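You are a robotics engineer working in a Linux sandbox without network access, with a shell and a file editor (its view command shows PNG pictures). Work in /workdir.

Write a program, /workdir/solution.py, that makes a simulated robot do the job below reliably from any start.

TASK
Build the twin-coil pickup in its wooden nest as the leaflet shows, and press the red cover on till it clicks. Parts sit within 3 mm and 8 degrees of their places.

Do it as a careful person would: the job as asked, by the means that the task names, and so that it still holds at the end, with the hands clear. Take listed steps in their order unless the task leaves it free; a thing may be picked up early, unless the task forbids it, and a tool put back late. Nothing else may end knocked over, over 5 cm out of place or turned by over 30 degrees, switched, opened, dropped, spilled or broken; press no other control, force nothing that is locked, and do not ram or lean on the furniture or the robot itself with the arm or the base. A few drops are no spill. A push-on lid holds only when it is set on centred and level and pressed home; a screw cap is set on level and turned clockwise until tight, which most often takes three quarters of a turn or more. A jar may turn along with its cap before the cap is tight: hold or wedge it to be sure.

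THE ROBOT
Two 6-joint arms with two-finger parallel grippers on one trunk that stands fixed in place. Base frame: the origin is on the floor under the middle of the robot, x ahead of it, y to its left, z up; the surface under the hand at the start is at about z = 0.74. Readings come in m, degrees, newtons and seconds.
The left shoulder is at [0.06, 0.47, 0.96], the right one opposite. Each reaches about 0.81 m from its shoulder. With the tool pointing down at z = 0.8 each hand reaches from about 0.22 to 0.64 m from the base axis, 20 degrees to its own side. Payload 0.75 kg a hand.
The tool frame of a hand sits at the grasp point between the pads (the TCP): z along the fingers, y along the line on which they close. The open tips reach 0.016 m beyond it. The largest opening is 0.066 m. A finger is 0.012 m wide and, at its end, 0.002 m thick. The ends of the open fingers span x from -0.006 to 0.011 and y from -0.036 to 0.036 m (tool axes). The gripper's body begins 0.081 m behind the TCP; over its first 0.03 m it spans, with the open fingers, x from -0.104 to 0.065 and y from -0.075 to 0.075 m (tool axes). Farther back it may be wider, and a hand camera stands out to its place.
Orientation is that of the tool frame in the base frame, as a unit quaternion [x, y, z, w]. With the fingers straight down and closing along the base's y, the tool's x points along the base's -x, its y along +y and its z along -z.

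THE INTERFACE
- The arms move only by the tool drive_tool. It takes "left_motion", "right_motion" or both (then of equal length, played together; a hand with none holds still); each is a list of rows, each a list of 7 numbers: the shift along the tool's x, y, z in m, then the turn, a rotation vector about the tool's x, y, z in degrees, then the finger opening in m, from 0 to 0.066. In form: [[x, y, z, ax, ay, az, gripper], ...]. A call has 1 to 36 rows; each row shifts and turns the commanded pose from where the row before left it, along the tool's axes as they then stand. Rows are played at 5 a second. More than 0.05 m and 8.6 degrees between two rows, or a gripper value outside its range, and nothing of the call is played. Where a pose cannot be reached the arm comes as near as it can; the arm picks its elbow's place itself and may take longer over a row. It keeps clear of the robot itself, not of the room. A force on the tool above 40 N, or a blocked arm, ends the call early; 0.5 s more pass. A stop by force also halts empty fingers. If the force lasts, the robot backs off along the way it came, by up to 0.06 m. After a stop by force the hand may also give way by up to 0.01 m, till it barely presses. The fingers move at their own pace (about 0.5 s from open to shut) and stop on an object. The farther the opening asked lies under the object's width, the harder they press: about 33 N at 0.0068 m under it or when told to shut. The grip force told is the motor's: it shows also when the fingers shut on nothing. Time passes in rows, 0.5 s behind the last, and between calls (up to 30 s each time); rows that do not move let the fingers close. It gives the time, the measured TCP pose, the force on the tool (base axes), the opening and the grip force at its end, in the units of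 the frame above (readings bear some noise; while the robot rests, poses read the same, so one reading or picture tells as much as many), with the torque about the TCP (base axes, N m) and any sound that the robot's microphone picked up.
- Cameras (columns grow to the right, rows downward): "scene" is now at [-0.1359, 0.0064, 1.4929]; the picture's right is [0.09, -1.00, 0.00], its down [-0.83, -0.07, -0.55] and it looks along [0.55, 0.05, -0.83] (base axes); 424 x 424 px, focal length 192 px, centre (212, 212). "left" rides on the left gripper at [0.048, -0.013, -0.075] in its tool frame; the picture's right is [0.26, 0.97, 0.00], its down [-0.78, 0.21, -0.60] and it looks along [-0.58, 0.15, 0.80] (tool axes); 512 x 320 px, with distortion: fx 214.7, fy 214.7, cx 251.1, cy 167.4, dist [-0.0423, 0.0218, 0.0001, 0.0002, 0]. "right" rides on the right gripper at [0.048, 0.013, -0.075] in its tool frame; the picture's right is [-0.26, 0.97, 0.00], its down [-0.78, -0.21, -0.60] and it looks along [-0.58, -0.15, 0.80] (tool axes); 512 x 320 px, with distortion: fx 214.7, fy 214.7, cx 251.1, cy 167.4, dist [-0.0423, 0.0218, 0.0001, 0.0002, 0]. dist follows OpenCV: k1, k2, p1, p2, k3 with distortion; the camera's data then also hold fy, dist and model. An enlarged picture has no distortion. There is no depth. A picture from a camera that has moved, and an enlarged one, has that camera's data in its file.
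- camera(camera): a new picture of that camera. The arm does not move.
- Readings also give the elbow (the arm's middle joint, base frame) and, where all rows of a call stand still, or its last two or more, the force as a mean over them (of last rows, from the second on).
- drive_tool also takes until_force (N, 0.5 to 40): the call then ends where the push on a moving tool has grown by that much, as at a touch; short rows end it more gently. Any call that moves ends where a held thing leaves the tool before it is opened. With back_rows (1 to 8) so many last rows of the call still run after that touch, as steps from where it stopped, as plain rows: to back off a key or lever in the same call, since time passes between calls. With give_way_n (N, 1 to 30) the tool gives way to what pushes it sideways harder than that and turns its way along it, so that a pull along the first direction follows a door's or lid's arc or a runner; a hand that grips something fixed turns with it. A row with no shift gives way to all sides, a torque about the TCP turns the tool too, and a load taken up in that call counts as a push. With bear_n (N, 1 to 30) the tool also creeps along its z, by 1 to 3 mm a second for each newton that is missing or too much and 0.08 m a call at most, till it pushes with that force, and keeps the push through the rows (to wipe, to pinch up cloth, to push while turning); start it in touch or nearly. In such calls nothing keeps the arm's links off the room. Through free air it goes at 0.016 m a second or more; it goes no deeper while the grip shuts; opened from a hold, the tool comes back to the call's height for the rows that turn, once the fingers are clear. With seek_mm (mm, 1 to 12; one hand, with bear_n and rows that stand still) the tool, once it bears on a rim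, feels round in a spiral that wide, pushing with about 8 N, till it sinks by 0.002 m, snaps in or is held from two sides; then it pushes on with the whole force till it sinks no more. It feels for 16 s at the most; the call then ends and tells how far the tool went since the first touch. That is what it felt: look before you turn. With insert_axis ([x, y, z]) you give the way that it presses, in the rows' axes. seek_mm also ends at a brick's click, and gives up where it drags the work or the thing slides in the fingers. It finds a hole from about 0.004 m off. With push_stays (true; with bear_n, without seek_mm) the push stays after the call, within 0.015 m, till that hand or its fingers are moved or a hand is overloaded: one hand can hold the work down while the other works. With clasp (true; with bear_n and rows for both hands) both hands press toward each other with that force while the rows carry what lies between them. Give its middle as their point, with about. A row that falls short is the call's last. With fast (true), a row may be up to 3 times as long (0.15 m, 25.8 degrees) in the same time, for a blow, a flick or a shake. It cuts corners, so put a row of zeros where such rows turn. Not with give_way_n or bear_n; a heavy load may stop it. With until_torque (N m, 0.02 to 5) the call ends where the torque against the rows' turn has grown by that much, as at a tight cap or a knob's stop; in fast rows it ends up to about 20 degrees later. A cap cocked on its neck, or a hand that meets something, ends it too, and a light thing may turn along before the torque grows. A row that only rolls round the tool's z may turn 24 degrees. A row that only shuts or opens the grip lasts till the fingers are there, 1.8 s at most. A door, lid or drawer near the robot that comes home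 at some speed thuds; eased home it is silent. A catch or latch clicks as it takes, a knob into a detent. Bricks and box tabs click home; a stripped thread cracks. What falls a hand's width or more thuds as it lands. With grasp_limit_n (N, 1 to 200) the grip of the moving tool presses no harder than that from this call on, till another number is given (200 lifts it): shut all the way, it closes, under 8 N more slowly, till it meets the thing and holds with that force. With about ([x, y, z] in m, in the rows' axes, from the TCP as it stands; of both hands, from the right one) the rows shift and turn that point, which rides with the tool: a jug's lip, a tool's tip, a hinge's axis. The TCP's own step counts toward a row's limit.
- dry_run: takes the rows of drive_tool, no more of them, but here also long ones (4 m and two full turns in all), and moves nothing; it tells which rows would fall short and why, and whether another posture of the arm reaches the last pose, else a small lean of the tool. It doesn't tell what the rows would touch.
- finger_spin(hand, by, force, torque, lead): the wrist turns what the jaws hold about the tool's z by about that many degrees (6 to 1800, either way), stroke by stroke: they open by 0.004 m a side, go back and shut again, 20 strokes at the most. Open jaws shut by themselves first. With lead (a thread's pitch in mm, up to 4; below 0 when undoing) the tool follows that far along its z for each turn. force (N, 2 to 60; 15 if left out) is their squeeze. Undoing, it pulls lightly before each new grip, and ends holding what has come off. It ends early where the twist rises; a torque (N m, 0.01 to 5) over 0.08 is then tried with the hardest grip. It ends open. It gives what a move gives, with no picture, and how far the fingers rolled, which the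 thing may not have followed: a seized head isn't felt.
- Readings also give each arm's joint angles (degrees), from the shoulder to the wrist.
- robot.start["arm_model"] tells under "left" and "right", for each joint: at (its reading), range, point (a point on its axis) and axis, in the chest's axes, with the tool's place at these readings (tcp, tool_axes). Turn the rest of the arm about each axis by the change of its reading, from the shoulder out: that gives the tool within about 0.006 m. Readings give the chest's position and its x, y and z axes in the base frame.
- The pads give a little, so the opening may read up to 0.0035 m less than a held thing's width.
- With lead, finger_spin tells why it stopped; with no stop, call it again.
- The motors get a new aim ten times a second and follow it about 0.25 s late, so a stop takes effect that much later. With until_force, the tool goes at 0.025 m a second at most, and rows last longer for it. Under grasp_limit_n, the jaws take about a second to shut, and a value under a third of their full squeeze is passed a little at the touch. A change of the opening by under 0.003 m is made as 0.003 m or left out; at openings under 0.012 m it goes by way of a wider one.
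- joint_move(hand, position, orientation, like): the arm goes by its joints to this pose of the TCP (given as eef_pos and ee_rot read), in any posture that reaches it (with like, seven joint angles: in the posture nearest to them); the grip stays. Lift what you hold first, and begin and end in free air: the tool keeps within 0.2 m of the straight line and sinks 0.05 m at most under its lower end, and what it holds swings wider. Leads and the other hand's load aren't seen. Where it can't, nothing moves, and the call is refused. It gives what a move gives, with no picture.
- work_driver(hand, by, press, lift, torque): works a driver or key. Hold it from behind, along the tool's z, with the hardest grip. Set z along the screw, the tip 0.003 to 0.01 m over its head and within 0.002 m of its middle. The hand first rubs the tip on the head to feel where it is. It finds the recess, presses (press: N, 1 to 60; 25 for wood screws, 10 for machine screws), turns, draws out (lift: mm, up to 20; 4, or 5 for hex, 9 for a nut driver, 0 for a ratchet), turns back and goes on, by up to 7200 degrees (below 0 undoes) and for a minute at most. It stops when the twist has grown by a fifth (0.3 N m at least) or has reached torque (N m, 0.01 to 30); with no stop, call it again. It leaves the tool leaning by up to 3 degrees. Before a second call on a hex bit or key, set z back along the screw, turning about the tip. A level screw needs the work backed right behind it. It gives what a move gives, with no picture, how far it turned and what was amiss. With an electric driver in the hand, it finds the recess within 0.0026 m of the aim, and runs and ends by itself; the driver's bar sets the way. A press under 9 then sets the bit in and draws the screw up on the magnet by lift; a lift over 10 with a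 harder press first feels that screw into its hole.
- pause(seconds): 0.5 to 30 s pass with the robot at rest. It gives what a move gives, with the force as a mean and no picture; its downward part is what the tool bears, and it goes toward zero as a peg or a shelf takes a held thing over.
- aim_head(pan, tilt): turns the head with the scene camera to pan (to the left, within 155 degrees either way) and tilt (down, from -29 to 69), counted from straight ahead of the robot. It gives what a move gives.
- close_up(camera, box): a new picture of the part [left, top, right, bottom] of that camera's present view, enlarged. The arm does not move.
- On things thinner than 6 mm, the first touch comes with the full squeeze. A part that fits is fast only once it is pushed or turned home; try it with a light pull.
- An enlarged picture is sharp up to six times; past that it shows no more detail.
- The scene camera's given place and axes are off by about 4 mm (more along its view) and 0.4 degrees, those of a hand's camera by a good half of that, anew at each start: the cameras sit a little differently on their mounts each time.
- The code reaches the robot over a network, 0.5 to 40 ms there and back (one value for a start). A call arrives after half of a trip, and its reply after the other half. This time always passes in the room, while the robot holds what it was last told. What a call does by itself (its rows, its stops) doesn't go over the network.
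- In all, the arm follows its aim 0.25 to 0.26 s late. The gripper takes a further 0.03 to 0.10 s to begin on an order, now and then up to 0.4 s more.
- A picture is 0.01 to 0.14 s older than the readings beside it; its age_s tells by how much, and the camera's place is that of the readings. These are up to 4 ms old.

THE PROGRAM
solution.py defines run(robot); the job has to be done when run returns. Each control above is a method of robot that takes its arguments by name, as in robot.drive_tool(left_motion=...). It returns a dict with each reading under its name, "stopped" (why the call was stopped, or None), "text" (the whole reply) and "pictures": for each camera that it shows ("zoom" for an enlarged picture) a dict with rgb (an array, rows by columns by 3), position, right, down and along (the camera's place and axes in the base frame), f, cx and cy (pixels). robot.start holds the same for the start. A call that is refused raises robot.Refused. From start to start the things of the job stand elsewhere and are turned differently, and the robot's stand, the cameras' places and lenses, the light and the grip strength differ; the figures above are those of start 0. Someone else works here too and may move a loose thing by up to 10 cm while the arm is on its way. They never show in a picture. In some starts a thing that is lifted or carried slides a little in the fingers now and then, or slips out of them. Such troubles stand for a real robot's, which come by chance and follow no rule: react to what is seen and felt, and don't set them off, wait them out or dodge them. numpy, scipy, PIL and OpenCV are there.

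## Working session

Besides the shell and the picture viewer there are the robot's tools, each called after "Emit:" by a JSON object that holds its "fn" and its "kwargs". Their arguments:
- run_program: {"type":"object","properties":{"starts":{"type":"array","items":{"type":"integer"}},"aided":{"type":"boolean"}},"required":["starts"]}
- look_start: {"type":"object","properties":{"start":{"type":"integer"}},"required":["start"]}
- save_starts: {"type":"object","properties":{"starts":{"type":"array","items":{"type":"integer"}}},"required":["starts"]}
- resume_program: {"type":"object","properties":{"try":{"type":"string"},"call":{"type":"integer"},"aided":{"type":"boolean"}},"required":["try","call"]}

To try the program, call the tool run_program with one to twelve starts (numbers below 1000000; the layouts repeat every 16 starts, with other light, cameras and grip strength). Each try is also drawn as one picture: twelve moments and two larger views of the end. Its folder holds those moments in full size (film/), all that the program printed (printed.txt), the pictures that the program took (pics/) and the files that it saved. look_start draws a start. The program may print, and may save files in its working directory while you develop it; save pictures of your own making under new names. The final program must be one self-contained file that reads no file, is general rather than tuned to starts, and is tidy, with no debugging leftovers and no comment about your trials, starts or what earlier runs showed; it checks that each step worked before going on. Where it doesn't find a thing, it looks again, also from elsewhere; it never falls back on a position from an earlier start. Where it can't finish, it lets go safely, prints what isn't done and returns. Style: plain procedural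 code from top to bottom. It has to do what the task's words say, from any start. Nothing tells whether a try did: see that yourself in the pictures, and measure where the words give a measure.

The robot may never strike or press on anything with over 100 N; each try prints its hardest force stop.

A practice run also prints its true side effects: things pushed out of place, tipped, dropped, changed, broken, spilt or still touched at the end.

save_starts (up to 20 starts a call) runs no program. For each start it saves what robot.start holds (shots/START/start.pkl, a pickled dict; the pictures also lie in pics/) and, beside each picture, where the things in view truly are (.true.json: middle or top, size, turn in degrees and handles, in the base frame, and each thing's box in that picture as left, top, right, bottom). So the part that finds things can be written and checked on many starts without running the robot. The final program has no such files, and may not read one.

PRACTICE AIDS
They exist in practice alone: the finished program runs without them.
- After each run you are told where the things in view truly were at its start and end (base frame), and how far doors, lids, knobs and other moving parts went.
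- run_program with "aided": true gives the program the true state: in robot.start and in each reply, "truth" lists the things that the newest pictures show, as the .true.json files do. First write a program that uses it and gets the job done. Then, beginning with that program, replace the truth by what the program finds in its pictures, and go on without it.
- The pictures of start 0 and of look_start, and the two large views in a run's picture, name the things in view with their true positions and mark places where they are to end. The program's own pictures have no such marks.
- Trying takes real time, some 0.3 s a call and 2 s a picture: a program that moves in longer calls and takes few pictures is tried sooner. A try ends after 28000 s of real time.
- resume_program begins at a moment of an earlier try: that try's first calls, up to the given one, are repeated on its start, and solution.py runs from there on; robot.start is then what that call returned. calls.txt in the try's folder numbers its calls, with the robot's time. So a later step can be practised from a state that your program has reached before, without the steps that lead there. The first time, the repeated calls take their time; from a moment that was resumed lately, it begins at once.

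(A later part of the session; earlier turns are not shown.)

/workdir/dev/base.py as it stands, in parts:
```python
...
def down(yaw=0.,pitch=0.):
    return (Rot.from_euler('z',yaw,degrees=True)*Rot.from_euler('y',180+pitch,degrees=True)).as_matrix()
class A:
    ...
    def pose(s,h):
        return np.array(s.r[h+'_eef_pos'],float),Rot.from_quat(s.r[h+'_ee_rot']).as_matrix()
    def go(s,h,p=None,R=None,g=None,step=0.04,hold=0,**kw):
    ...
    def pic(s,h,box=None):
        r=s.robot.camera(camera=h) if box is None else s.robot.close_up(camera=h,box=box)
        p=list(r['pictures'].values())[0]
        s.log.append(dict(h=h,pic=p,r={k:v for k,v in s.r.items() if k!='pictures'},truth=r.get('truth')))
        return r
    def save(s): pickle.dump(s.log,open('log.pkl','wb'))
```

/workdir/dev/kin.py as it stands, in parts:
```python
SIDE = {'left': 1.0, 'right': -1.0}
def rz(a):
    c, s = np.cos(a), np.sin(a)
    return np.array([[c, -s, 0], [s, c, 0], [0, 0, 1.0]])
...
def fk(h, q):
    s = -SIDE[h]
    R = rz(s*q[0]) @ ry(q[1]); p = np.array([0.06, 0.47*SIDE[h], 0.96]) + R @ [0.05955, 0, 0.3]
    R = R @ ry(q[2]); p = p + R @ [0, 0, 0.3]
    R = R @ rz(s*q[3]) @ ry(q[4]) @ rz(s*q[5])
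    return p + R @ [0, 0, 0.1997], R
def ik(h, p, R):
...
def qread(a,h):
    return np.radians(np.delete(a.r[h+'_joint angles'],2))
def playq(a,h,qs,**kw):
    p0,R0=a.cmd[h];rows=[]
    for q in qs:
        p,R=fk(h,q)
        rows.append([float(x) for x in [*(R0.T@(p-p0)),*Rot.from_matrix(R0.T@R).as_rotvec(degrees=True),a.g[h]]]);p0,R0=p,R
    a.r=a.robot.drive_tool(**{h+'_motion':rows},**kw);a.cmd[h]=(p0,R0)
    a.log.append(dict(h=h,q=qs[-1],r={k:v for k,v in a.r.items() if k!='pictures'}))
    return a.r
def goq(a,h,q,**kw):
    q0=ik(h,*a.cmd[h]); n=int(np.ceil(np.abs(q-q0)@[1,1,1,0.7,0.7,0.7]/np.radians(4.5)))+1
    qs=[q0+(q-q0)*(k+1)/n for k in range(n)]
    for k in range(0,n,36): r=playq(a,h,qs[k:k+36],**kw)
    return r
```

Emit:
{"fn": "run_program", "kwargs": {"starts": [0,21]}}

```text
start 0: the program ran to its end; ended at 57 s after 51 calls; force stops 0; side effects: none; picture: runs/008_start0/film.png
truly, at the start (base frame, m): green pickup base middle [0.358, -0.019, 0.762], turned -92.0 degrees; grey bar magnet middle [0.298, -0.211, 0.744], turned -68.0 degrees; wound coil middle [0.549, -0.199, 0.747], turned -120.0 degrees; grey bar magnet middle [0.478, -0.179, 0.744], turned 65.0 degrees; wound coil middle [0.39, -0.213, 0.747], turned -168.0 degrees; steel pole piece middle [0.509, 0.055, 0.75], turned -70.0 degrees; steel pole piece middle [0.614, 0.176, 0.75], turned 100.0 degrees; steel pole piece middle [0.63, -0.169, 0.75], turned -125.0 degrees; steel pole piece middle [0.418, 0.168, 0.75], turned 98.0 degrees; steel pole piece middle [0.43, 0.027, 0.75], turned -172.0 degrees; steel pole piece middle [0.33, 0.075, 0.75], turned -76.0 degrees; steel pole piece middle [0.366, 0.162, 0.75], turned -156.0 degrees;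 steel pole piece middle [0.302, 0.164, 0.75], turned -58.0 degrees; red pickup cover middle [0.619, -0.021, 0.754], turned 89.0 degrees; silver knurled nut middle [0.375, 0.255, 0.744], turned -90.0 degrees; silver knurled nut middle [0.435, 0.255, 0.744], turned -90.0 degrees
truly, at the end (base frame, m): green pickup base middle [0.358, -0.019, 0.762], turned -92.0 degrees; grey bar magnet middle [0.298, -0.211, 0.744], turned -68.0 degrees; wound coil middle [0.549, -0.199, 0.747], turned -120.0 degrees; grey bar magnet middle [0.478, -0.179, 0.744], turned 65.0 degrees; wound coil middle [0.39, -0.213, 0.747], turned -168.0 degrees; steel pole piece middle [0.509, 0.055, 0.75], turned -70.0 degrees; steel pole piece middle [0.614, 0.176, 0.75], turned 100.0 degrees; steel pole piece middle [0.418, 0.168, 0.75], turned 98.0 degrees; steel pole piece middle [0.43, 0.027, 0.75], turned -172.0 degrees; steel pole piece middle [0.33, 0.075, 0.75], turned -76.0 degrees; steel pole piece middle [0.366, 0.162, 0.75], turned -156.0 degrees; steel pole piece middle [0.302, 0.164, 0.75], turned -58.0 degrees; red pickup cover middle [0.619, -0.021, 0.754], turned 89.0 degrees; tapered control panel middle [0.37, 0.4, 0.751], turned -90.0 degrees; silver knurled nut middle [0.375, 0.255, 0.744], turned -90.0 degrees; silver knurled nut middle [0.435, 0.255, 0.744], turned -90.0 degrees
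] [-5.   0.1 -9.2] [4.2, 3.0, -0.4]
0.6 32.5 [0.4  0.71 0.5  0.68 0.2  0.2 ] [-7.5  1.8 -9.6] [4.7, 3.4, -0.1]
real 11.039411783218384
plain 34.8 [ 0.2   0.71 -0.4  -0.22  0.4   0.3 ] [-1.5  1.  -4.6] [4.4, 4.3, -0.1]
dither 37.6 [-0.    0.61  0.1   0.18  0.1  -0.3 ] [-1.4 -0.9 -6.9] [1.7, 1.2, -1.3]
plain 39.8 [ 0.1   0.61 -0.    0.28  0.7  -0.2 ] [-3.8 -0.5 -6.4] [-4.0, -2.6, -2.2]
dither 42.5 [-0.    0.61 -0.2   0.28  0.2   0.  ] [-0.8 -0.2 -5.3] [5.7, 4.2, 0.0]
plain 44.7 [ 0.2   0.21  0.2   0.08  0.4  -0.4 ] [-3.5  0.1 -3.4] [-1.4, 0.1, -0.1]
dither 47.5 [-0.    0.21  0.1  -0.02  0.3   0.  ] [-1.7 -0.8 -2.8] [-0.5, -1.2, -0.8]
plain 49.7 [-0.2   0.21 -0.3  -0.12  0.1   0.  ] [ 2.4 -1.3 -0.6] [4.2, 3.9, 1.4]
dither 52.4 [-0.1   0.21 -0.1   0.38  0.2  -0.4 ] [-0.2 -0.4 -1.7] [-2.1, -1.2, -0.4]
plain 54.6 [ 0.1   0.21  0.9   0.58  0.1  -0.2 ] [-5.5 -0.8 -6.5] [-5.8, -3.3, -1.6]
dither 57.3 [-0.2   0.21 -0.3   0.38  0.3  -0.4 ] [ 1.4 -0.4 -0.1] [1.6, 2.0, 0.3]
real 1.173668384552002
.........................................................................................................................................................................................................................................................................................................................................................................................................................................................................................................................................................................................................................................................................................................................................................................................................................................................................................................................................................................................................................................................................................................................................................................................................................................................................................................................................................................................................................................................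...................................................................................................

start 21: the program ran to its end; ended at 59 s after 52 calls; force stops 0; side effects: none; picture: runs/008_start21/film.png
truly, at the start (base frame, m): green pickup base middle [0.318, -0.173, 0.752], turned -47.0 degrees; grey bar magnet middle [0.287, 0.138, 0.744], turned 104.0 degrees; wound coil middle [0.456, -0.159, 0.747], turned -142.0 degrees; grey bar magnet middle [0.356, -0.118, 0.744], turned -153.0 degrees; wound coil middle [0.568, -0.12, 0.747], turned 111.0 degrees; steel pole piece middle [0.502, 0.193, 0.75], turned -155.0 degrees; steel pole piece middle [0.386, 0.242, 0.75], turned -23.0 degrees; steel pole piece middle [0.273, -0.002, 0.75], turned -72.0 degrees; steel pole piece middle [0.3, 0.263, 0.75], turned 171.0 degrees; steel pole piece middle [0.614, 0.17, 0.75], turned -103.0 degrees; steel pole piece middle [0.274, 0.046, 0.75], turned -39.0 degrees; steel pole piece middle [0.328, 0.123, 0.75], turned 130.0 degrees; steel pole piece middle [0.29, 0.076, 0.75], turned 101.0 degrees; red pickup cover middle [0.545, 0.032, 0.754], turned 82.0 degrees; silver knurled nut middle [0.325, 0.305, 0.744], turned -90.0 degrees; silver knurled nut middle [0.385, 0.305, 0.744], turned -90.0 degrees
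truly, at the end (base frame, m): green pickup base middle [0.318, -0.173, 0.752], turned -47.0 degrees; grey bar magnet middle [0.287, 0.138, 0.744], turned 104.0 degrees; wound coil middle [0.456, -0.159, 0.747], turned -142.0 degrees; grey bar magnet middle [0.356, -0.118, 0.744], turned -153.0 degrees; wound coil middle [0.568, -0.12, 0.747], turned 111.0 degrees; steel pole piece middle [0.502, 0.193, 0.75], turned -155.0 degrees; steel pole piece middle [0.386, 0.242, 0.75], turned -23.0 degrees; steel pole piece middle [0.3, 0.263, 0.75], turned 171.0 degrees; steel pole piece middle [0.614, 0.17, 0.75], turned -103.0 degrees; steel pole piece middle [0.274, 0.046, 0.75], turned -39.0 degrees; steel pole piece middle [0.328, 0.123, 0.75], turned 130.0 degrees; steel pole piece middle [0.29, 0.076, 0.75], turned 101.0 degrees; red pickup cover middle [0.545, 0.032, 0.754], turned 82.0 degrees; tapered control panel middle [0.32, 0.45, 0.751], turned -90.0 degrees; leaflet middle [0.738, -0.074, 0.873], turned -92.0 degrees; silver knurled nut middle [0.325, 0.305, 0.744], turned -90.0 degrees
   0.  ] [-4.5  1.2 -8.8] [4.4, 3.9, 0.0]
0.6 33.9 [0.3  0.91 0.3  0.98 0.5  0.  ] [ -7.6   1.5 -10.2] [5.0, 3.8, 0.0]
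real 11.021353244781494
plain 36.2 [ 0.2   0.81 -0.5   0.08  0.2   0.  ] [-1.3  1.8 -6. ] [6.1, 5.3, -0.5]
dither 38.9 [-0.1   0.81 -0.1   0.18  0.4  -0.2 ] [-1.4 -1.4 -7.6] [3.4, 1.8, -0.3]
plain 41.1 [-0.    0.81 -0.1   0.68  0.4  -0.5 ] [-3.   0.9 -7. ] [4.5, 3.1, 0.3]
dither 43.8 [-0.2   0.81  0.3   0.58  0.1  -0.6 ] [-2.2 -2.  -9.5] [3.6, 2.1, -1.0]
plain 46.0 [ 0.1   0.11 -0.1   0.08  1.    0.  ] [-3.7  0.  -0.6] [-7.0, -5.6, 0.6]
dither 48.8 [-0.1   0.11 -0.1   0.28  0.1  -0.1 ] [ 0.2  0.1 -0.3] [1.1, 0.7, 1.3]
plain 51.0 [-0.2   0.11 -1.   -0.02  0.5   0.  ] [3.2 0.7 4.1] [2.1, 1.8, 2.6]
dither 53.7 [-0.    0.11 -0.1   0.38  0.2  -0.3 ] [-0.7  0.5 -0.7] [2.7, 0.7, 1.2]
plain 55.9 [-0.    0.11  0.2   0.58  0.6  -0.2 ] [-2.9 -0.5 -2.2] [-7.9, -5.0, 0.2]
dither 58.6 [-0.1   0.21 -0.3   0.38  0.4  -0.3 ] [-0.5  0.2  0. ] [-2.7, -1.9, -0.5]
real 1.1567506790161133
............................................................................................................................................................................................................................................................................................................................................................................................................................................................................................................................................................................................................................................................................................................................................................................................................................................................................................................................................................................................................................................................................................................................................................................................................................................................................................................................................................................................................................................................................................................................................................
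```

```bash
cd /workdir; grep -v '^\.\.\.' runs/008_start0/printed.txt; grep -v '^\.\.\.' runs/008_start21/printed.txt | sed -n '2p;11p;24,25p;33,46p'
```

```text
l t 1.9 cmd [ 300.  400. 1000.] err [ 3.2 -3.  -2. ] rot [-0.5  0.3 -0.3] F [6.4, -2.2, 0.9] w 0.066 
start 9.7 [ 0.2  -0.79  0.4   0.18  0.3   0.1 ] [-2.9  0.8  5.5] [-5.8, -5.0, 1.4]
0 10.4 [ 0.2  -0.79  0.4   0.18  0.3   0.1 ] [-2.7  1.   5.6] [-5.7, -5.5, 1.0]
0.2 11.1 [ 0.2  -0.49  0.3   0.18  0.3   0.1 ] [-3.   1.   3.6] [-3.9, -3.7, 1.0]
0.4 11.8 [ 0.2  -0.19  0.3   0.38  0.5   0.1 ] [-4.6  1.1  0.7] [-1.2, -0.3, 2.6]
0.6 12.5 [0.3  0.11 0.3  0.68 0.9  0.2 ] [-7.3  1.6 -2.4] [-4.0, -3.8, 1.5]
0.8 13.2 [0.6  0.11 0.5  0.88 0.8  0.3 ] [-9.9  3.1 -3.8] [3.1, 1.2, 2.5]
1 13.9 [0.9  0.51 0.5  0.88 1.3  0.9 ] [-14.2   3.8  -7.5] [-2.6, -1.9, 0.9]
1.2 14.7 [0.9  0.61 0.5  1.28 1.5  0.9 ] [-16.2   4.6  -9.4] [-0.6, 0.0, 1.3]
1.4 15.4 [1.2  0.71 0.8  1.28 1.5  1.3 ] [-19.4   5.9 -11.1] [1.7, 0.2, 2.4]
1.6 16.2 [1.5  0.81 1.2  1.58 1.5  1.5 ] [-23.6   6.9 -14.2] [1.7, 1.0, 2.9]
1.4 16.9 [1.5  0.91 1.2  1.68 1.6  1.5 ] [-24.5   6.9 -15.3] [-4.7, -3.8, 0.6]
1.2 17.6 [1.4  0.91 1.2  1.28 1.6  1.4 ] [-22.8   5.1 -15.9] [-6.0, -4.2, 1.5]
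1 18.4 [1.1  0.91 0.8  1.18 1.6  1.  ] [-18.7   4.5 -13.3] [-4.4, -2.6, 0.1]
0.8 19.1 [0.9  0.91 0.7  1.18 1.5  0.7 ] [-16.9   3.3 -13.3] [-6.2, -4.2, -0.2]
0.6 19.9 [0.8  0.91 0.5  0.68 1.3  0.7 ] [-14.1   2.6 -12.4] [-6.8, -4.9, -1.1]
0.4 20.6 [0.6  0.91 0.4  0.58 0.7  0.4 ] [ -9.6   2.3 -11.3] [0.6, 0.4, 0.0]
0.2 21.3 [0.3  0.91 0.3  0.58 0.6  0.  ] [ -7.   0. -11.] [-4.7, -4.4, -2.7]
0 22.0 [ 0.1   0.91  0.1   0.48  0.6  -0.3 ] [-4.8 -0.3 -9.7] [-3.6, -2.6, -2.2]
-0.2 22.9 [-0.    0.91 -0.1   0.08  0.3  -0.2 ] [-1.9 -1.2 -8.9] [-4.1, -2.8, -2.9]
-0.4 23.7 [-0.3   0.91 -0.2  -0.02 -0.1  -0.4 ] [ 1.7 -2.2 -7.9] [-1.5, -0.4, -2.9]
-0.6 24.4 [-0.5   0.91 -0.4  -0.42 -0.1  -0.8 ] [ 4.6 -3.8 -6.9] [0.8, 1.9, -3.0]
-0.8 25.2 [-0.6   0.81 -0.5  -0.62 -0.7  -0.9 ] [ 8.4 -4.2 -5.6] [3.2, 2.6, -3.1]
-1 25.9 [-1.    0.81 -1.   -0.62 -0.5  -1.1 ] [11.8 -5.4 -3. ] [-0.9, -0.3, -3.5]
-1 26.6 [-1.    0.81 -1.   -0.62 -0.5  -1.1 ] [12.  -5.4 -2.6] [2.4, 1.1, -2.8]
-0.8 27.3 [-0.9   0.81 -1.   -0.82 -0.5  -1.  ] [12.  -5.4 -2.6] [6.3, 3.3, -1.1]
-0.6 28.0 [-0.8   0.71 -1.   -0.62 -0.3  -0.8 ] [10.3 -4.2 -2.3] [3.0, 2.3, -2.0]
-0.4 28.7 [-0.6   0.71 -0.9  -0.32 -0.1  -0.7 ] [ 7.8 -3.3 -2.3] [1.8, 1.4, -2.2]
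-0.2 29.6 [-0.5   0.71 -0.5   0.08 -0.1  -0.5 ] [ 4.3 -2.5 -4.6] [4.5, 2.9, -0.5]
0 30.4 [-0.1   0.71 -0.4  -0.02 -0.    0.  ] [ 1.8 -0.5 -4.8] [5.3, 3.5, -0.2]
0.2 31.1 [-0.    0.71 -0.3   0.08  0.2   0.1 ] [-0.3  0.3 -5.5] [5.0, 4.8, 0.0]
0.4 31.8 [0.2  0.71 0.4  0.48 0.2  0.1 ] [-5.   0.1 -9.2] [4.2, 3.0, -0.4]
0.6 32.5 [0.4  0.71 0.5  0.68 0.2  0.2 ] [-7.5  1.8 -9.6] [4.7, 3.4, -0.1]
real 11.039411783218384
plain 34.8 [ 0.2   0.71 -0.4  -0.22  0.4   0.3 ] [-1.5  1.  -4.6] [4.4, 4.3, -0.1]
dither 37.6 [-0.    0.61  0.1   0.18  0.1  -0.3 ] [-1.4 -0.9 -6.9] [1.7, 1.2, -1.3]
plain 39.8 [ 0.1   0.61 -0.    0.28  0.7  -0.2 ] [-3.8 -0.5 -6.4] [-4.0, -2.6, -2.2]
dither 42.5 [-0.    0.61 -0.2   0.28  0.2   0.  ] [-0.8 -0.2 -5.3] [5.7, 4.2, 0.0]
plain 44.7 [ 0.2   0.21  0.2   0.08  0.4  -0.4 ] [-3.5  0.1 -3.4] [-1.4, 0.1, -0.1]
dither 47.5 [-0.    0.21  0.1  -0.02  0.3   0.  ] [-1.7 -0.8 -2.8] [-0.5, -1.2, -0.8]
plain 49.7 [-0.2   0.21 -0.3  -0.12  0.1   0.  ] [ 2.4 -1.3 -0.6] [4.2, 3.9, 1.4]
dither 52.4 [-0.1   0.21 -0.1   0.38  0.2  -0.4 ] [-0.2 -0.4 -1.7] [-2.1, -1.2, -0.4]
plain 54.6 [ 0.1   0.21  0.9   0.58  0.1  -0.2 ] [-5.5 -0.8 -6.5] [-5.8, -3.3, -1.6]
dither 57.3 [-0.2   0.21 -0.3   0.38  0.3  -0.4 ] [ 1.4 -0.4 -0.1] [1.6, 2.0, 0.3]
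real 1.173668384552002
start 11.3 [-0.   -0.49 -0.    0.28  0.6  -0.3 ] [-1.8  0.6  4.7] [-3.7, -3.7, 2.1]
1.6 18.1 [1.5  0.91 1.4  1.58 1.4  1.4 ] [-23.9   6.3 -16.6] [1.7, 0.8, 2.0]
-1 27.5 [-0.9   1.01 -0.9  -0.72 -0.3  -1.2 ] [10.2 -6.2 -6.2] [1.2, 0.6, -3.0]
-1 28.2 [-0.9   1.01 -0.9  -0.92 -0.4  -1.1 ] [10.9 -6.2 -5.9] [1.8, 0.8, -3.3]
0.6 33.9 [0.3  0.91 0.3  0.98 0.5  0.  ] [ -7.6   1.5 -10.2] [5.0, 3.8, 0.0]
real 11.021353244781494
plain 36.2 [ 0.2   0.81 -0.5   0.08  0.2   0.  ] [-1.3  1.8 -6. ] [6.1, 5.3, -0.5]
dither 38.9 [-0.1   0.81 -0.1   0.18  0.4  -0.2 ] [-1.4 -1.4 -7.6] [3.4, 1.8, -0.3]
plain 41.1 [-0.    0.81 -0.1   0.68  0.4  -0.5 ] [-3.   0.9 -7. ] [4.5, 3.1, 0.3]
dither 43.8 [-0.2   0.81  0.3   0.58  0.1  -0.6 ] [-2.2 -2.  -9.5] [3.6, 2.1, -1.0]
plain 46.0 [ 0.1   0.11 -0.1   0.08  1.    0.  ] [-3.7  0.  -0.6] [-7.0, -5.6, 0.6]
dither 48.8 [-0.1   0.11 -0.1   0.28  0.1  -0.1 ] [ 0.2  0.1 -0.3] [1.1, 0.7, 1.3]
plain 51.0 [-0.2   0.11 -1.   -0.02  0.5   0.  ] [3.2 0.7 4.1] [2.1, 1.8, 2.6]
dither 53.7 [-0.    0.11 -0.1   0.38  0.2  -0.3 ] [-0.7  0.5 -0.7] [2.7, 0.7, 1.2]
plain 55.9 [-0.    0.11  0.2   0.58  0.6  -0.2 ] [-2.9 -0.5 -2.2] [-7.9, -5.0, 0.2]
dither 58.6 [-0.1   0.21 -0.3   0.38  0.4  -0.3 ] [-0.5  0.2  0. ] [-2.7, -1.9, -0.5]
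real 1.1567506790161133
```

```bash
cd /workdir; cat dev/base.py dev/kin.py - > solution.py <<'E'
def run(robot):
    sys.stdout=open('out.txt','w')
    a=A(robot); h='right'
    a.go('left',[0.3,0.4,1.0],down())
    q=ik(h,np.array([0.47,-0.05,0.86]),down(90,-25))
    goq(a,h,q)
    def show(tag): print(tag,a.r['time'],np.round(np.degrees(qread(a,h)-q),2),np.round(1e3*(a.pose(h)[0]-a.cmd[h][0]),1),np.round(1e3*(a.pose(h)[0]-fk(h,qread(a,h))[0]),1))
    show('start')
    for k in range(6):
        playq(a,h,[q+np.radians(0.002*(k+1))]);show('tiny')
    for k in range(12):
        playq(a,h,[q+np.radians([0.1*(k+1),0,0,0,0,0])]);show('j1')
    for k in range(6):
        playq(a,h,[q+np.radians([1.2,0,0,0,0,2*(k+1)])]);show('j6')
    for k in range(6):
        goq(a,h,q-np.radians(3));goq(a,h,q);show('rep')
    for k in range(3):
        a.r=robot.pause(seconds=2);show('pause')
    for k in range(4):
        goq(a,h,q-np.radians(3));playq(a,h,[q-np.radians(d) for d in np.linspace(3,0,16)]);show('slow')
    p,R=a.cmd[h]
    for k in range(12):
        a.go(h,p-[0,0,0.002*(k+1)]);show('z')
    a.save();sys.stdout.flush()
E
```

```text
(no output)
```

Emit:
{"fn": "run_program", "kwargs": {"starts": [0]}}

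```text
start 0: the program ran to its end; ended at 83 s after 61 calls; force stops 0; side effects: none; picture: runs/009_start0/film.png
truly, at the start (base frame, m): green pickup base middle [0.358, -0.019, 0.762], turned -92.0 degrees; grey bar magnet middle [0.298, -0.211, 0.744], turned -68.0 degrees; wound coil middle [0.549, -0.199, 0.747], turned -120.0 degrees; grey bar magnet middle [0.478, -0.179, 0.744], turned 65.0 degrees; wound coil middle [0.39, -0.213, 0.747], turned -168.0 degrees; steel pole piece middle [0.509, 0.055, 0.75], turned -70.0 degrees; steel pole piece middle [0.614, 0.176, 0.75], turned 100.0 degrees; steel pole piece middle [0.63, -0.169, 0.75], turned -125.0 degrees; steel pole piece middle [0.418, 0.168, 0.75], turned 98.0 degrees; steel pole piece middle [0.43, 0.027, 0.75], turned -172.0 degrees; steel pole piece middle [0.33, 0.075, 0.75], turned -76.0 degrees; steel pole piece middle [0.366, 0.162, 0.75], turned -156.0 degrees; steel pole piece middle [0.302, 0.164, 0.75], turned -58.0 degrees; red pickup cover middle [0.619, -0.021, 0.754], turned 89.0 degrees; silver knurled nut middle [0.375, 0.255, 0.744], turned -90.0 degrees; silver knurled nut middle [0.435, 0.255, 0.744], turned -90.0 degrees
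truly, at the end (base frame, m): green pickup base middle [0.358, -0.019, 0.762], turned -92.0 degrees; grey bar magnet middle [0.298, -0.211, 0.744], turned -68.0 degrees; wound coil middle [0.549, -0.199, 0.747], turned -120.0 degrees; grey bar magnet middle [0.478, -0.179, 0.744], turned 65.0 degrees; wound coil middle [0.39, -0.213, 0.747], turned -168.0 degrees; steel pole piece middle [0.509, 0.055, 0.75], turned -70.0 degrees; steel pole piece middle [0.614, 0.176, 0.75], turned 100.0 degrees; steel pole piece middle [0.418, 0.168, 0.75], turned 98.0 degrees; steel pole piece middle [0.43, 0.027, 0.75], turned -172.0 degrees; steel pole piece middle [0.33, 0.075, 0.75], turned -76.0 degrees; steel pole piece middle [0.366, 0.162, 0.75], turned -156.0 degrees; steel pole piece middle [0.302, 0.164, 0.75], turned -58.0 degrees; red pickup cover middle [0.619, -0.021, 0.754], turned 89.0 degrees; tapered control panel middle [0.37, 0.4, 0.751], turned -90.0 degrees; silver knurled nut middle [0.375, 0.255, 0.744], turned -90.0 degrees; silver knurled nut middle [0.495, 0.255, 0.744], turned -90.0 degrees
```

```bash
cd /workdir; grep -v '^[rl] t' runs/009_start0/out.txt
```

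```text
start 9.7 [ 0.3  -0.59  0.2  -0.22  0.4   0.5 ] [-2.5  0.7  4.5] [ 0.6 -0.3  0.2]
tiny 10.4 [ 0.2  -0.39 -0.1  -0.12  0.5   0.4 ] [-1.6  1.4  4.6] [0.3 0.3 0.6]
tiny 11.1 [ 0.2  -0.39 -0.1  -0.12  0.5   0.4 ] [-1.3  1.5  4.8] [0.5 0.4 0.7]
tiny 11.8 [ 0.2  -0.39 -0.2  -0.12  0.5   0.2 ] [-1.1  1.5  4.8] [0.3 0.1 0.1]
tiny 12.5 [ 0.2  -0.39 -0.2  -0.02  0.5   0.2 ] [-1.   1.4  4.8] [ 0.6 -0.3 -0. ]
tiny 13.2 [ 0.2  -0.39 -0.2  -0.02  0.5   0.2 ] [-1.   1.5  4.7] [ 0.5 -0.2 -0.2]
tiny 13.9 [ 0.2  -0.39 -0.2  -0.02  0.5   0.2 ] [-1.   1.5  4.7] [ 0.5 -0.2 -0.2]
j1 14.7 [ 0.2  -0.39 -0.2  -0.02  0.5   0.2 ] [-0.5  0.7  4.5] [ 0.5 -0.3 -0.2]
j1 15.4 [ 0.2  -0.39 -0.3  -0.02  0.5   0.2 ] [0.4 0.1 4.5] [ 0.2 -0.5 -0.8]
j1 16.1 [ 0.2  -0.29 -0.3  -0.02  0.5   0.2 ] [ 1.1 -0.6  4.5] [ 0.3 -0.4  0.2]
j1 16.8 [ 0.2  -0.29 -0.3   0.28  0.3  -0.4 ] [ 1.8 -0.2  4.8] [ 0.2 -0.2  0. ]
j1 17.5 [ 0.2  -0.29 -0.3   0.28  0.3  -0.4 ] [ 2.5 -0.9  4.6] [ 0.1 -0.2 -0.2]
j1 18.2 [ 0.3  -0.29 -0.3   0.28  0.3  -0.4 ] [ 2.6 -1.1  4.5] [ 0.2 -0.4 -0.3]
j1 18.9 [ 0.4  -0.29 -0.2   0.28  0.3  -0.4 ] [ 2.3 -0.7  4.2] [0.2 0.3 0. ]
j1 19.7 [ 0.5  -0.29 -0.2   0.28  0.2  -0.3 ] [ 2.5 -0.5  4.3] [0.1 0.4 0. ]
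j1 20.4 [ 0.6  -0.29 -0.2   0.28  0.2  -0.2 ] [ 2.3 -0.7  4. ] [-0.   0.2 -0.3]
j1 21.1 [ 0.7  -0.29 -0.2   0.28  0.6  -0.1 ] [ 1.3 -1.4  3.8] [ 0.1  0.1 -0.2]
j1 21.8 [ 0.8  -0.29 -0.3   0.28  0.6  -0.1 ] [ 1.7 -1.5  4.3] [ 0.2 -0.3 -0.3]
j1 22.5 [ 0.8  -0.19 -0.3   0.18  0.6  -0.1 ] [ 2.2 -1.8  4.3] [-0.1  0.4  0.9]
j6 23.2 [ 0.8  -0.19 -0.3   0.38  0.5   1.2 ] [ 2.2 -1.1  4.4] [-0.1  0.5  0.7]
j6 24.0 [ 0.9  -0.19 -0.3   0.08  0.4   3.7 ] [ 2.2 -1.2  3.9] [-0.1  0.2  0.4]
j6 24.9 [ 0.9  -0.19 -0.2   0.28  0.2   5.4 ] [ 2.3 -0.7  3.6] [0.  0.2 0.3]
j6 25.7 [ 0.9  -0.19 -0.2   0.38  0.2   7.2 ] [ 2.  -0.3  3.6] [-0.1  0.4  0.2]
j6 26.4 [ 1.   -0.19 -0.3   0.08  0.3   9.5 ] [ 1.9 -0.9  3.2] [ 0.  -0.4 -0.4]
j6 27.1 [ 1.   -0.19 -0.3   0.08  0.5  11.8 ] [ 1.4 -1.2  3.2] [ 0.1 -0.3 -0.2]
rep 30.6 [-0.2  -0.79 -0.4  -0.12 -0.3  -0.3 ] [ 4.7  0.7 10.1] [-0.4 -0.1 -0.4]
rep 33.7 [-0.2  -0.59 -0.8  -0.02  0.3  -0.4 ] [ 4.7  1.  10.3] [ 0.4 -0.1 -0.2]
rep 36.7 [-0.3  -0.59 -0.9  -0.02  0.4  -0.5 ] [ 5.4  0.3 10.6] [ 0.3 -0.2 -0.4]
rep 39.7 [-0.3  -0.59 -0.7   0.18  0.1  -0.6 ] [4.8 1.3 9.8] [-0.2  0.4 -0.5]
rep 42.8 [-0.2  -0.79 -0.5  -0.02 -0.   -0.2 ] [ 4.6  0.6 10.5] [ 0.2 -0.3 -0.5]
rep 45.9 [-0.3  -0.59 -1.   -0.12  0.6  -0.3 ] [ 4.6  0.9 10.8] [-0.4  0.6 -0.6]
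pause 48.4 [-0.2  -0.49 -0.8  -0.02  0.7  -0.3 ] [3.4 0.1 9.4] [ 0.4 -0.3  0.2]
pause 50.9 [-0.2  -0.49 -0.7  -0.02  0.7  -0.3 ] [2.8 0.2 8.4] [ 0.2  0.1 -0.2]
pause 53.4 [-0.2  -0.39 -0.7  -0.02  0.7  -0.3 ] [2.4 0.3 7.7] [-0.1  0.3  0.1]
slow 58.7 [-0.1  -0.69 -0.7  -0.22  0.1   0.1 ] [ 4.5  1.5 10.8] [ 0.2  0.  -0.1]
slow 63.9 [-0.2  -0.59 -0.7  -0.02  0.1  -0.1 ] [ 4.8  0.9 10.5] [ 0.2 -0.2  0.4]
slow 69.1 [-0.2  -0.39 -1.1  -0.32  0.5   0.4 ] [4.7 1.1 9.4] [-0.3  0.3 -0.4]
slow 74.4 [-0.3  -0.49 -0.9   0.28  0.2  -0.2 ] [ 5.3  1.2 10.8] [ 0.1 -0.2  0.3]
z 75.1 [-0.2  -0.29 -0.8   0.08  0.3   0.  ] [3.9 1.5 9.7] [0.1 0.5 0.2]
z 75.8 [-0.2  -0.19 -0.8   0.08  0.3   0.  ] [ 3.9  1.1 10.3] [ 0.2  0.2 -0.2]
z 76.5 [-0.2  -0.09 -0.7   0.08  0.1   0.  ] [ 3.8  1.2 11. ] [-0.   0.4 -0. ]
z 77.2 [-0.1   0.21 -0.7   0.08 -0.1   0.  ] [ 3.6  1.2 10. ] [ 0.3 -0.3 -0.1]
z 78.0 [-0.1   0.21 -0.4   0.18 -0.5  -0.3 ] [ 3.7  1.3 10.7] [ 0.4 -0.2 -0. ]
z 78.7 [-0.1   0.41 -0.4   0.18 -0.6  -0.3 ] [ 3.8  1.3 11.1] [ 0.5 -0.1  0.3]
z 79.4 [-0.1   0.61 -0.4   0.28 -0.9  -0.5 ] [ 3.8  1.6 11.2] [ 0.  -0.2  0.1]
z 80.1 [-0.1   0.71 -0.3   0.38 -1.1  -0.6 ] [ 4.   1.6 11.5] [ 0.2 -0.3 -0.2]
z 80.8 [-0.1   1.01 -0.3   0.38 -1.2  -0.6 ] [ 3.5  1.7 10.3] [-0.1 -0.  -0.4]
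z 81.5 [-0.1   1.11 -0.1   0.48 -1.6  -0.8 ] [ 3.6  2.1 11.1] [-0.2  0.3  0.2]
z 82.2 [-0.1   1.31 -0.    0.58 -1.9  -0.9 ] [ 3.6  2.1 10.6] [-0.3  0.2  0. ]
z 83.0 [-0.1   1.41  0.1   0.68 -2.1  -1.  ] [ 3.7  2.3 11.1] [-0.2  0.3 -0.1]
```

```bash
cd /workdir
python3 - <<'E'
s=open('dev/kin.py').read()
s=s[:s.index('def goq')]+'''def goq(a,h,q,**kw):
    q0=ik(h,*a.cmd[h])
    T=[fk(h,q0+(q-q0)*k/10) for k in range(11)]
    n=int(np.ceil(10*max(max(np.linalg.norm(A[0]-B[0])/0.04,Rot.from_matrix(A[1].T@B[1]).magnitude()/np.radians(8)) for A,B in zip(T,T[1:]))+0.01))
    qs=[q0+(q-q0)*(k+1)/n for k in range(n)]+[q]*2
    for k in range(0,len(qs),36): r=playq(a,h,qs[k:k+36],**kw)
    return r
'''
open('dev/kin.py','w').write(s)
E
cat dev/base.py dev/kin.py - > solution.py <<'E'
def run(robot):
    sys.stdout=open('out.txt','w')
    a=A(robot)
    nut=[t for t in robot.start['truth'] if 'silver' in t['name']] if isinstance(robot.start['truth'],list) else None
    park={h:ik(h,np.array([0.3,0.47*SIDE[h],1.0]),down()) for h in SIDE}
    for h in SIDE: goq(a,h,park[h])
    robot.aim_head(pan=0,tilt=51)
    r=robot.camera(camera='scene');p=r['pictures']['scene']
    pan=[t for t in r['truth'] if 'tapered' in t['name']]
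    N=np.array([0.47,-0.05,0.75]) if not pan else np.array(pan[0]['centre'])+[0.1,-0.45,0]
    for dy in (-0.14,0,0.14):
        d=N+[0,dy,0]-p['position']
        u,v=p['cx']+p['f']*d@p['right']/(d@p['along']),p['cy']+p['f']*d@p['down']/(d@p['along'])
        a.pic('scene',[int(u-36),int(v-36),int(u+36),int(v+36)])
    rng=np.random.default_rng(1)
    for h in SIDE:
        qs=[]
        while len(qs)<44:
            yaw=rng.uniform(10,110)*-SIDE[h]; lean=rng.uniform(0,42); over=rng.random()<0.7
            R=down(yaw,-lean)@rz(np.pi*over+rng.normal()*0.3)
            tgt=N+[rng.uniform(-0.11,0.06),rng.uniform(-0.07,0.17),0]
            view=R@[-0.45,0.12*SIDE[h],0.88]
            P=tgt-view/-view[2]*rng.uniform(0.075,0.13)*(1 if over else 0.7)
            P[2]=max(P[2],0.825)
            q=ik(h,P,R)
            if np.isfinite(q).all() and q[2]>np.radians(38) and q[1]<np.radians(66) and abs(q[5])<np.radians(170) and q[4]>np.radians(15) and abs(q[3])<1.8: qs.append(q)
        qs.sort(key=lambda q:q[5])
        for k,q in enumerate(qs):
            goq(a,h,q)
            if a.r['stopped']: print(a.r['text'])
            a.pic(h,[64,0,448,240])
            if k==40:
                for g in (0.05,0.03,0.012,0.0,0.066):
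                    a.go(h,g=g,hold=4);a.pic(h,[96,60,416,260])
                for j in range(6):
                    for sg in (1,-1):
                        goq(a,h,q+sg*np.radians(3)*np.eye(6)[j]);goq(a,h,q);a.pic(h,[64,0,448,240])
        goq(a,h,park[h])
    a.save();sys.stdout.flush()
E
```

```text
(no output)
```

Emit:
{"fn": "run_program", "kwargs": {"starts": [0,18,11], "aided": true}}

```text
start 0: the program ran to its end; ended at 290 s after 277 calls; force stops 0; side effects: none; picture: runs/010_start0/film.png
truly, at the start (base frame, m): green pickup base middle [0.358, -0.019, 0.762], turned -92.0 degrees; grey bar magnet middle [0.298, -0.211, 0.744], turned -68.0 degrees; wound coil middle [0.549, -0.199, 0.747], turned -120.0 degrees; grey bar magnet middle [0.478, -0.179, 0.744], turned 65.0 degrees; wound coil middle [0.39, -0.213, 0.747], turned -168.0 degrees; steel pole piece middle [0.509, 0.055, 0.75], turned -70.0 degrees; steel pole piece middle [0.614, 0.176, 0.75], turned 100.0 degrees; steel pole piece middle [0.63, -0.169, 0.75], turned -125.0 degrees; steel pole piece middle [0.418, 0.168, 0.75], turned 98.0 degrees; steel pole piece middle [0.43, 0.027, 0.75], turned -172.0 degrees; steel pole piece middle [0.33, 0.075, 0.75], turned -76.0 degrees; steel pole piece middle [0.366, 0.162, 0.75], turned -156.0 degrees; steel pole piece middle [0.302, 0.164, 0.75], turned -58.0 degrees; red pickup cover middle [0.619, -0.021, 0.754], turned 89.0 degrees; silver knurled nut middle [0.375, 0.255, 0.744], turned -90.0 degrees; silver knurled nut middle [0.435, 0.255, 0.744], turned -90.0 degrees
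truly, at the end (base frame, m): green pickup base middle [0.358, -0.019, 0.762], turned -92.0 degrees; grey bar magnet middle [0.298, -0.211, 0.744], turned -68.0 degrees; wound coil middle [0.549, -0.199, 0.747], turned -120.0 degrees; grey bar magnet middle [0.478, -0.179, 0.744], turned 65.0 degrees; wound coil middle [0.39, -0.213, 0.747], turned -168.0 degrees; steel pole piece middle [0.509, 0.055, 0.75], turned -70.0 degrees; steel pole piece middle [0.614, 0.176, 0.75], turned 100.0 degrees; steel pole piece middle [0.63, -0.169, 0.75], turned -125.0 degrees; steel pole piece middle [0.418, 0.168, 0.75], turned 98.0 degrees; steel pole piece middle [0.43, 0.027, 0.75], turned -172.0 degrees; steel pole piece middle [0.314, 0.074, 0.745], turned -86.0 degrees; steel pole piece middle [0.366, 0.162, 0.75], turned -156.0 degrees; steel pole piece middle [0.302, 0.164, 0.75], turned -58.0 degrees; red pickup cover middle [0.619, -0.021, 0.754], turned 89.0 degrees; tapered control panel middle [0.37, 0.4, 0.751], turned -90.0 degrees; brown carton left bottom flap middle [0.378, -0.565, 0.748], turned to 0.0 degrees (shut 90.0, open 0.0)
truly, parts that move: brown carton left bottom flap turns from 90 (shut) to 0 (open) degrees: 0 at the start, 0 to 0 on the way, 0 at the end; brown carton front bottom flap turns from 90 (shut) to 0 (open) degrees: 0 at the start, 0 to 0 on the way, 0 at the end
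solution.py:47: RuntimeWarning: invalid value encountered in arccos
  q1 = np.arctan2(np.hypot(w[0], w[1]), w[2]) - np.arccos((a*a+d*d-b*b)/(2*a*d)) - off
solution.py:48: RuntimeWarning: invalid value encountered in arccos
  q2 = np.pi - np.arccos((a*a+b*b-d*d)/(2*a*b)) + off

start 18: the program ran to its end; ended at 292 s after 277 calls; force stops 0; side effects: none; picture: runs/010_start18/film.png
truly, at the start (base frame, m): green pickup base middle [0.341, 0.024, 0.757], turned -94.0 degrees; grey bar magnet middle [0.629, -0.087, 0.744], turned 55.0 degrees; wound coil middle [0.388, -0.155, 0.747], turned 150.0 degrees; grey bar magnet middle [0.638, -0.214, 0.744], turned 67.0 degrees; wound coil middle [0.549, -0.181, 0.747], turned 152.0 degrees; steel pole piece middle [0.536, 0.179, 0.75], turned -156.0 degrees; steel pole piece middle [0.624, 0.125, 0.75], turned 26.0 degrees; steel pole piece middle [0.633, -0.038, 0.75], turned 166.0 degrees; steel pole piece middle [0.433, 0.171, 0.75], turned -38.0 degrees; steel pole piece middle [0.576, 0.209, 0.75], turned 84.0 degrees; steel pole piece middle [0.412, 0.054, 0.75], turned 154.0 degrees; steel pole piece middle [0.394, -0.003, 0.75], turned 174.0 degrees; red pickup cover middle [0.615, 0.043, 0.754], turned -68.0 degrees; silver knurled nut middle [0.375, 0.255, 0.744], turned -90.0 degrees; silver knurled nut middle [0.435, 0.255, 0.744], turned -90.0 degrees; silver knurled nut middle [0.495, 0.255, 0.744], turned -90.0 degrees
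truly, at the end (base frame, m): green pickup base middle [0.341, 0.024, 0.757], turned -94.0 degrees; grey bar magnet middle [0.629, -0.087, 0.744], turned 55.0 degrees; wound coil middle [0.388, -0.155, 0.747], turned 150.0 degrees; wound coil middle [0.549, -0.181, 0.747], turned 152.0 degrees; steel pole piece middle [0.536, 0.179, 0.75], turned -156.0 degrees; steel pole piece middle [0.624, 0.125, 0.75], turned 26.0 degrees; steel pole piece middle [0.633, -0.038, 0.75], turned 166.0 degrees; steel pole piece middle [0.306, 0.139, 0.75], turned 91.0 degrees; steel pole piece middle [0.433, 0.171, 0.75], turned -38.0 degrees; steel pole piece middle [0.576, 0.209, 0.75], turned 84.0 degrees; steel pole piece middle [0.412, 0.054, 0.75], turned 154.0 degrees; steel pole piece middle [0.394, -0.003, 0.75], turned 174.0 degrees; red pickup cover middle [0.615, 0.043, 0.754], turned -68.0 degrees; tapered control panel middle [0.37, 0.4, 0.751], turned -90.0 degrees; brown carton left bottom flap middle [0.378, -0.565, 0.748], turned to 0.0 degrees (shut 90.0, open 0.0); brown carton front bottom flap middle [0.374, -0.595, 0.742], turned to 0.0 degrees (shut 90.0, open 0.0)
truly, parts that move: brown carton left bottom flap turns from 90 (shut) to 0 (open) degrees: 0 at the start, 0 to 0 on the way, 0 at the end; brown carton front bottom flap turns from 90 (shut) to 0 (open) degrees: 0 at the start, 0 to 0 on the way, 0 at the end; brown carton left wall turns from 90 (shut) to 0 (open) degrees: 2 at the start, 2 to 2 on the way, 2 at the end
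solution.py:47: RuntimeWarning: invalid value encountered in arccos
  q1 = np.arctan2(np.hypot(w[0], w[1]), w[2]) - np.arccos((a*a+d*d-b*b)/(2*a*d)) - off
solution.py:48: RuntimeWarning: invalid value encountered in arccos
  q2 = np.pi - np.arccos((a*a+b*b-d*d)/(2*a*b)) + off

start 11: the program crashed; ended at 0 s after 1 calls; force stops 0; side effects: none; picture: runs/010_start11/film.png
truly, at the start (base frame, m): green pickup base middle [0.601, 0.114, 0.752], turned -100.0 degrees; grey bar magnet middle [0.56, -0.254, 0.744], turned 155.0 degrees; wound coil middle [0.369, -0.235, 0.747], turned -65.0 degrees; grey bar magnet middle [0.379, 0.025, 0.744], turned 38.0 degrees; wound coil middle [0.532, -0.159, 0.747], turned 24.0 degrees; steel pole piece middle [0.319, -0.027, 0.75], turned 17.0 degrees; steel pole piece middle [0.306, 0.105, 0.75], turned -70.0 degrees; steel pole piece middle [0.632, -0.212, 0.75], turned -2.0 degrees; steel pole piece middle [0.35, 0.084, 0.75], turned 6.0 degrees; steel pole piece middle [0.378, -0.141, 0.75], turned 67.0 degrees; steel pole piece middle [0.333, -0.123, 0.75], turned 164.0 degrees; steel pole piece middle [0.429, -0.156, 0.75], turned 78.0 degrees; steel pole piece middle [0.394, -0.052, 0.75], turned -163.0 degrees; red pickup cover middle [0.582, -0.016, 0.754], turned -93.0 degrees; silver knurled nut middle [0.375, 0.255, 0.744], turned -90.0 degrees; silver knurled nut middle [0.435, 0.255, 0.744], turned -90.0 degrees
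truly, at the end (base frame, m): green pickup base middle [0.601, 0.114, 0.752], turned -100.0 degrees; grey bar magnet middle [0.56, -0.254, 0.744], turned 155.0 degrees; wound coil middle [0.369, -0.235, 0.747], turned -65.0 degrees; grey bar magnet middle [0.379, 0.025, 0.744], turned 38.0 degrees; wound coil middle [0.532, -0.159, 0.747], turned 24.0 degrees; steel pole piece middle [0.319, -0.027, 0.75], turned 17.0 degrees; steel pole piece middle [0.306, 0.105, 0.75], turned -70.0 degrees; steel pole piece middle [0.632, -0.212, 0.75], turned -2.0 degrees; steel pole piece middle [0.35, 0.084, 0.75], turned 6.0 degrees; steel pole piece middle [0.378, -0.141, 0.75], turned 67.0 degrees; steel pole piece middle [0.333, -0.123, 0.75], turned 164.0 degrees; steel pole piece middle [0.429, -0.156, 0.75], turned 78.0 degrees; steel pole piece middle [0.394, -0.052, 0.75], turned -163.0 degrees; red pickup cover middle [0.582, -0.016, 0.754], turned -93.0 degrees; silver knurled nut middle [0.375, 0.255, 0.744], turned -90.0 degrees; silver knurled nut middle [0.435, 0.255, 0.744], turned -90.0 degrees
Traceback (most recent call last):
  File "solution.py", line 73, in run
    for h in SIDE: goq(a,h,park[h])
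                   ~~~^^^^^^^^^^^^^
  File "solution.py", line 66, in goq
    for k in range(0,len(qs),36): r=playq(a,h,qs[k:k+36],**kw)
                                    ~~~~~^^^^^^^^^^^^^^^^^^^^^
  File "solution.py", line 58, in playq
    a.r=a.robot.drive_tool(**{h+'_motion':rows},**kw);a.cmd[h]=(p0,R0)
        ~~~~~~~~~~~~~~~~~~^^^^^^^^^^^^^^^^^^^^^^^^^^^
Refused: 0.0661 is not a number from 0 to 0.066
```

```bash
cd /workdir; cat runs/010_start*/out.txt | grep -v '^[rl] t' | head; python3 - <<'E'
import pickle,numpy as np,cv2
L=[e for e in pickle.load(open('runs/010_start11/log.pkl','rb')) if 'pic' in e]
def ortho(p,x0,x1,y0,y1,z,res):
    X,Y=np.meshgrid(np.arange(x1,x0,-res),np.arange(y1,y0,-res),indexing='ij')
    d=np.stack([X,Y,X*0+z],-1)-p['position']
    w=d@p['along']
    return cv2.remap(p['rgb'],(p['cx']+p['f']*(d@p['right'])/w-.5).astype('f'),(p['cy']+p['f']*(d@p['down'])/w-.5).astype('f'),cv2.INTER_CUBIC)
a=ortho(L[1]['pic'],0.31,0.57,-0.14,0.04,0.752,0.0003)
b=ortho(L[2]['pic'],0.31,0.57,0.04,0.17,0.758,0.0003)
cv2.imwrite('/tmp/m1.png',np.hstack([b,a])[:,:,::-1]);print(b.shape)
E
```

```text
Traceback (most recent call last):
  File "<stdin>", line 2, in <module>
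FileNotFoundError: [Errno 2] No such file or directory: 'runs/010_start11/log.pkl'
```

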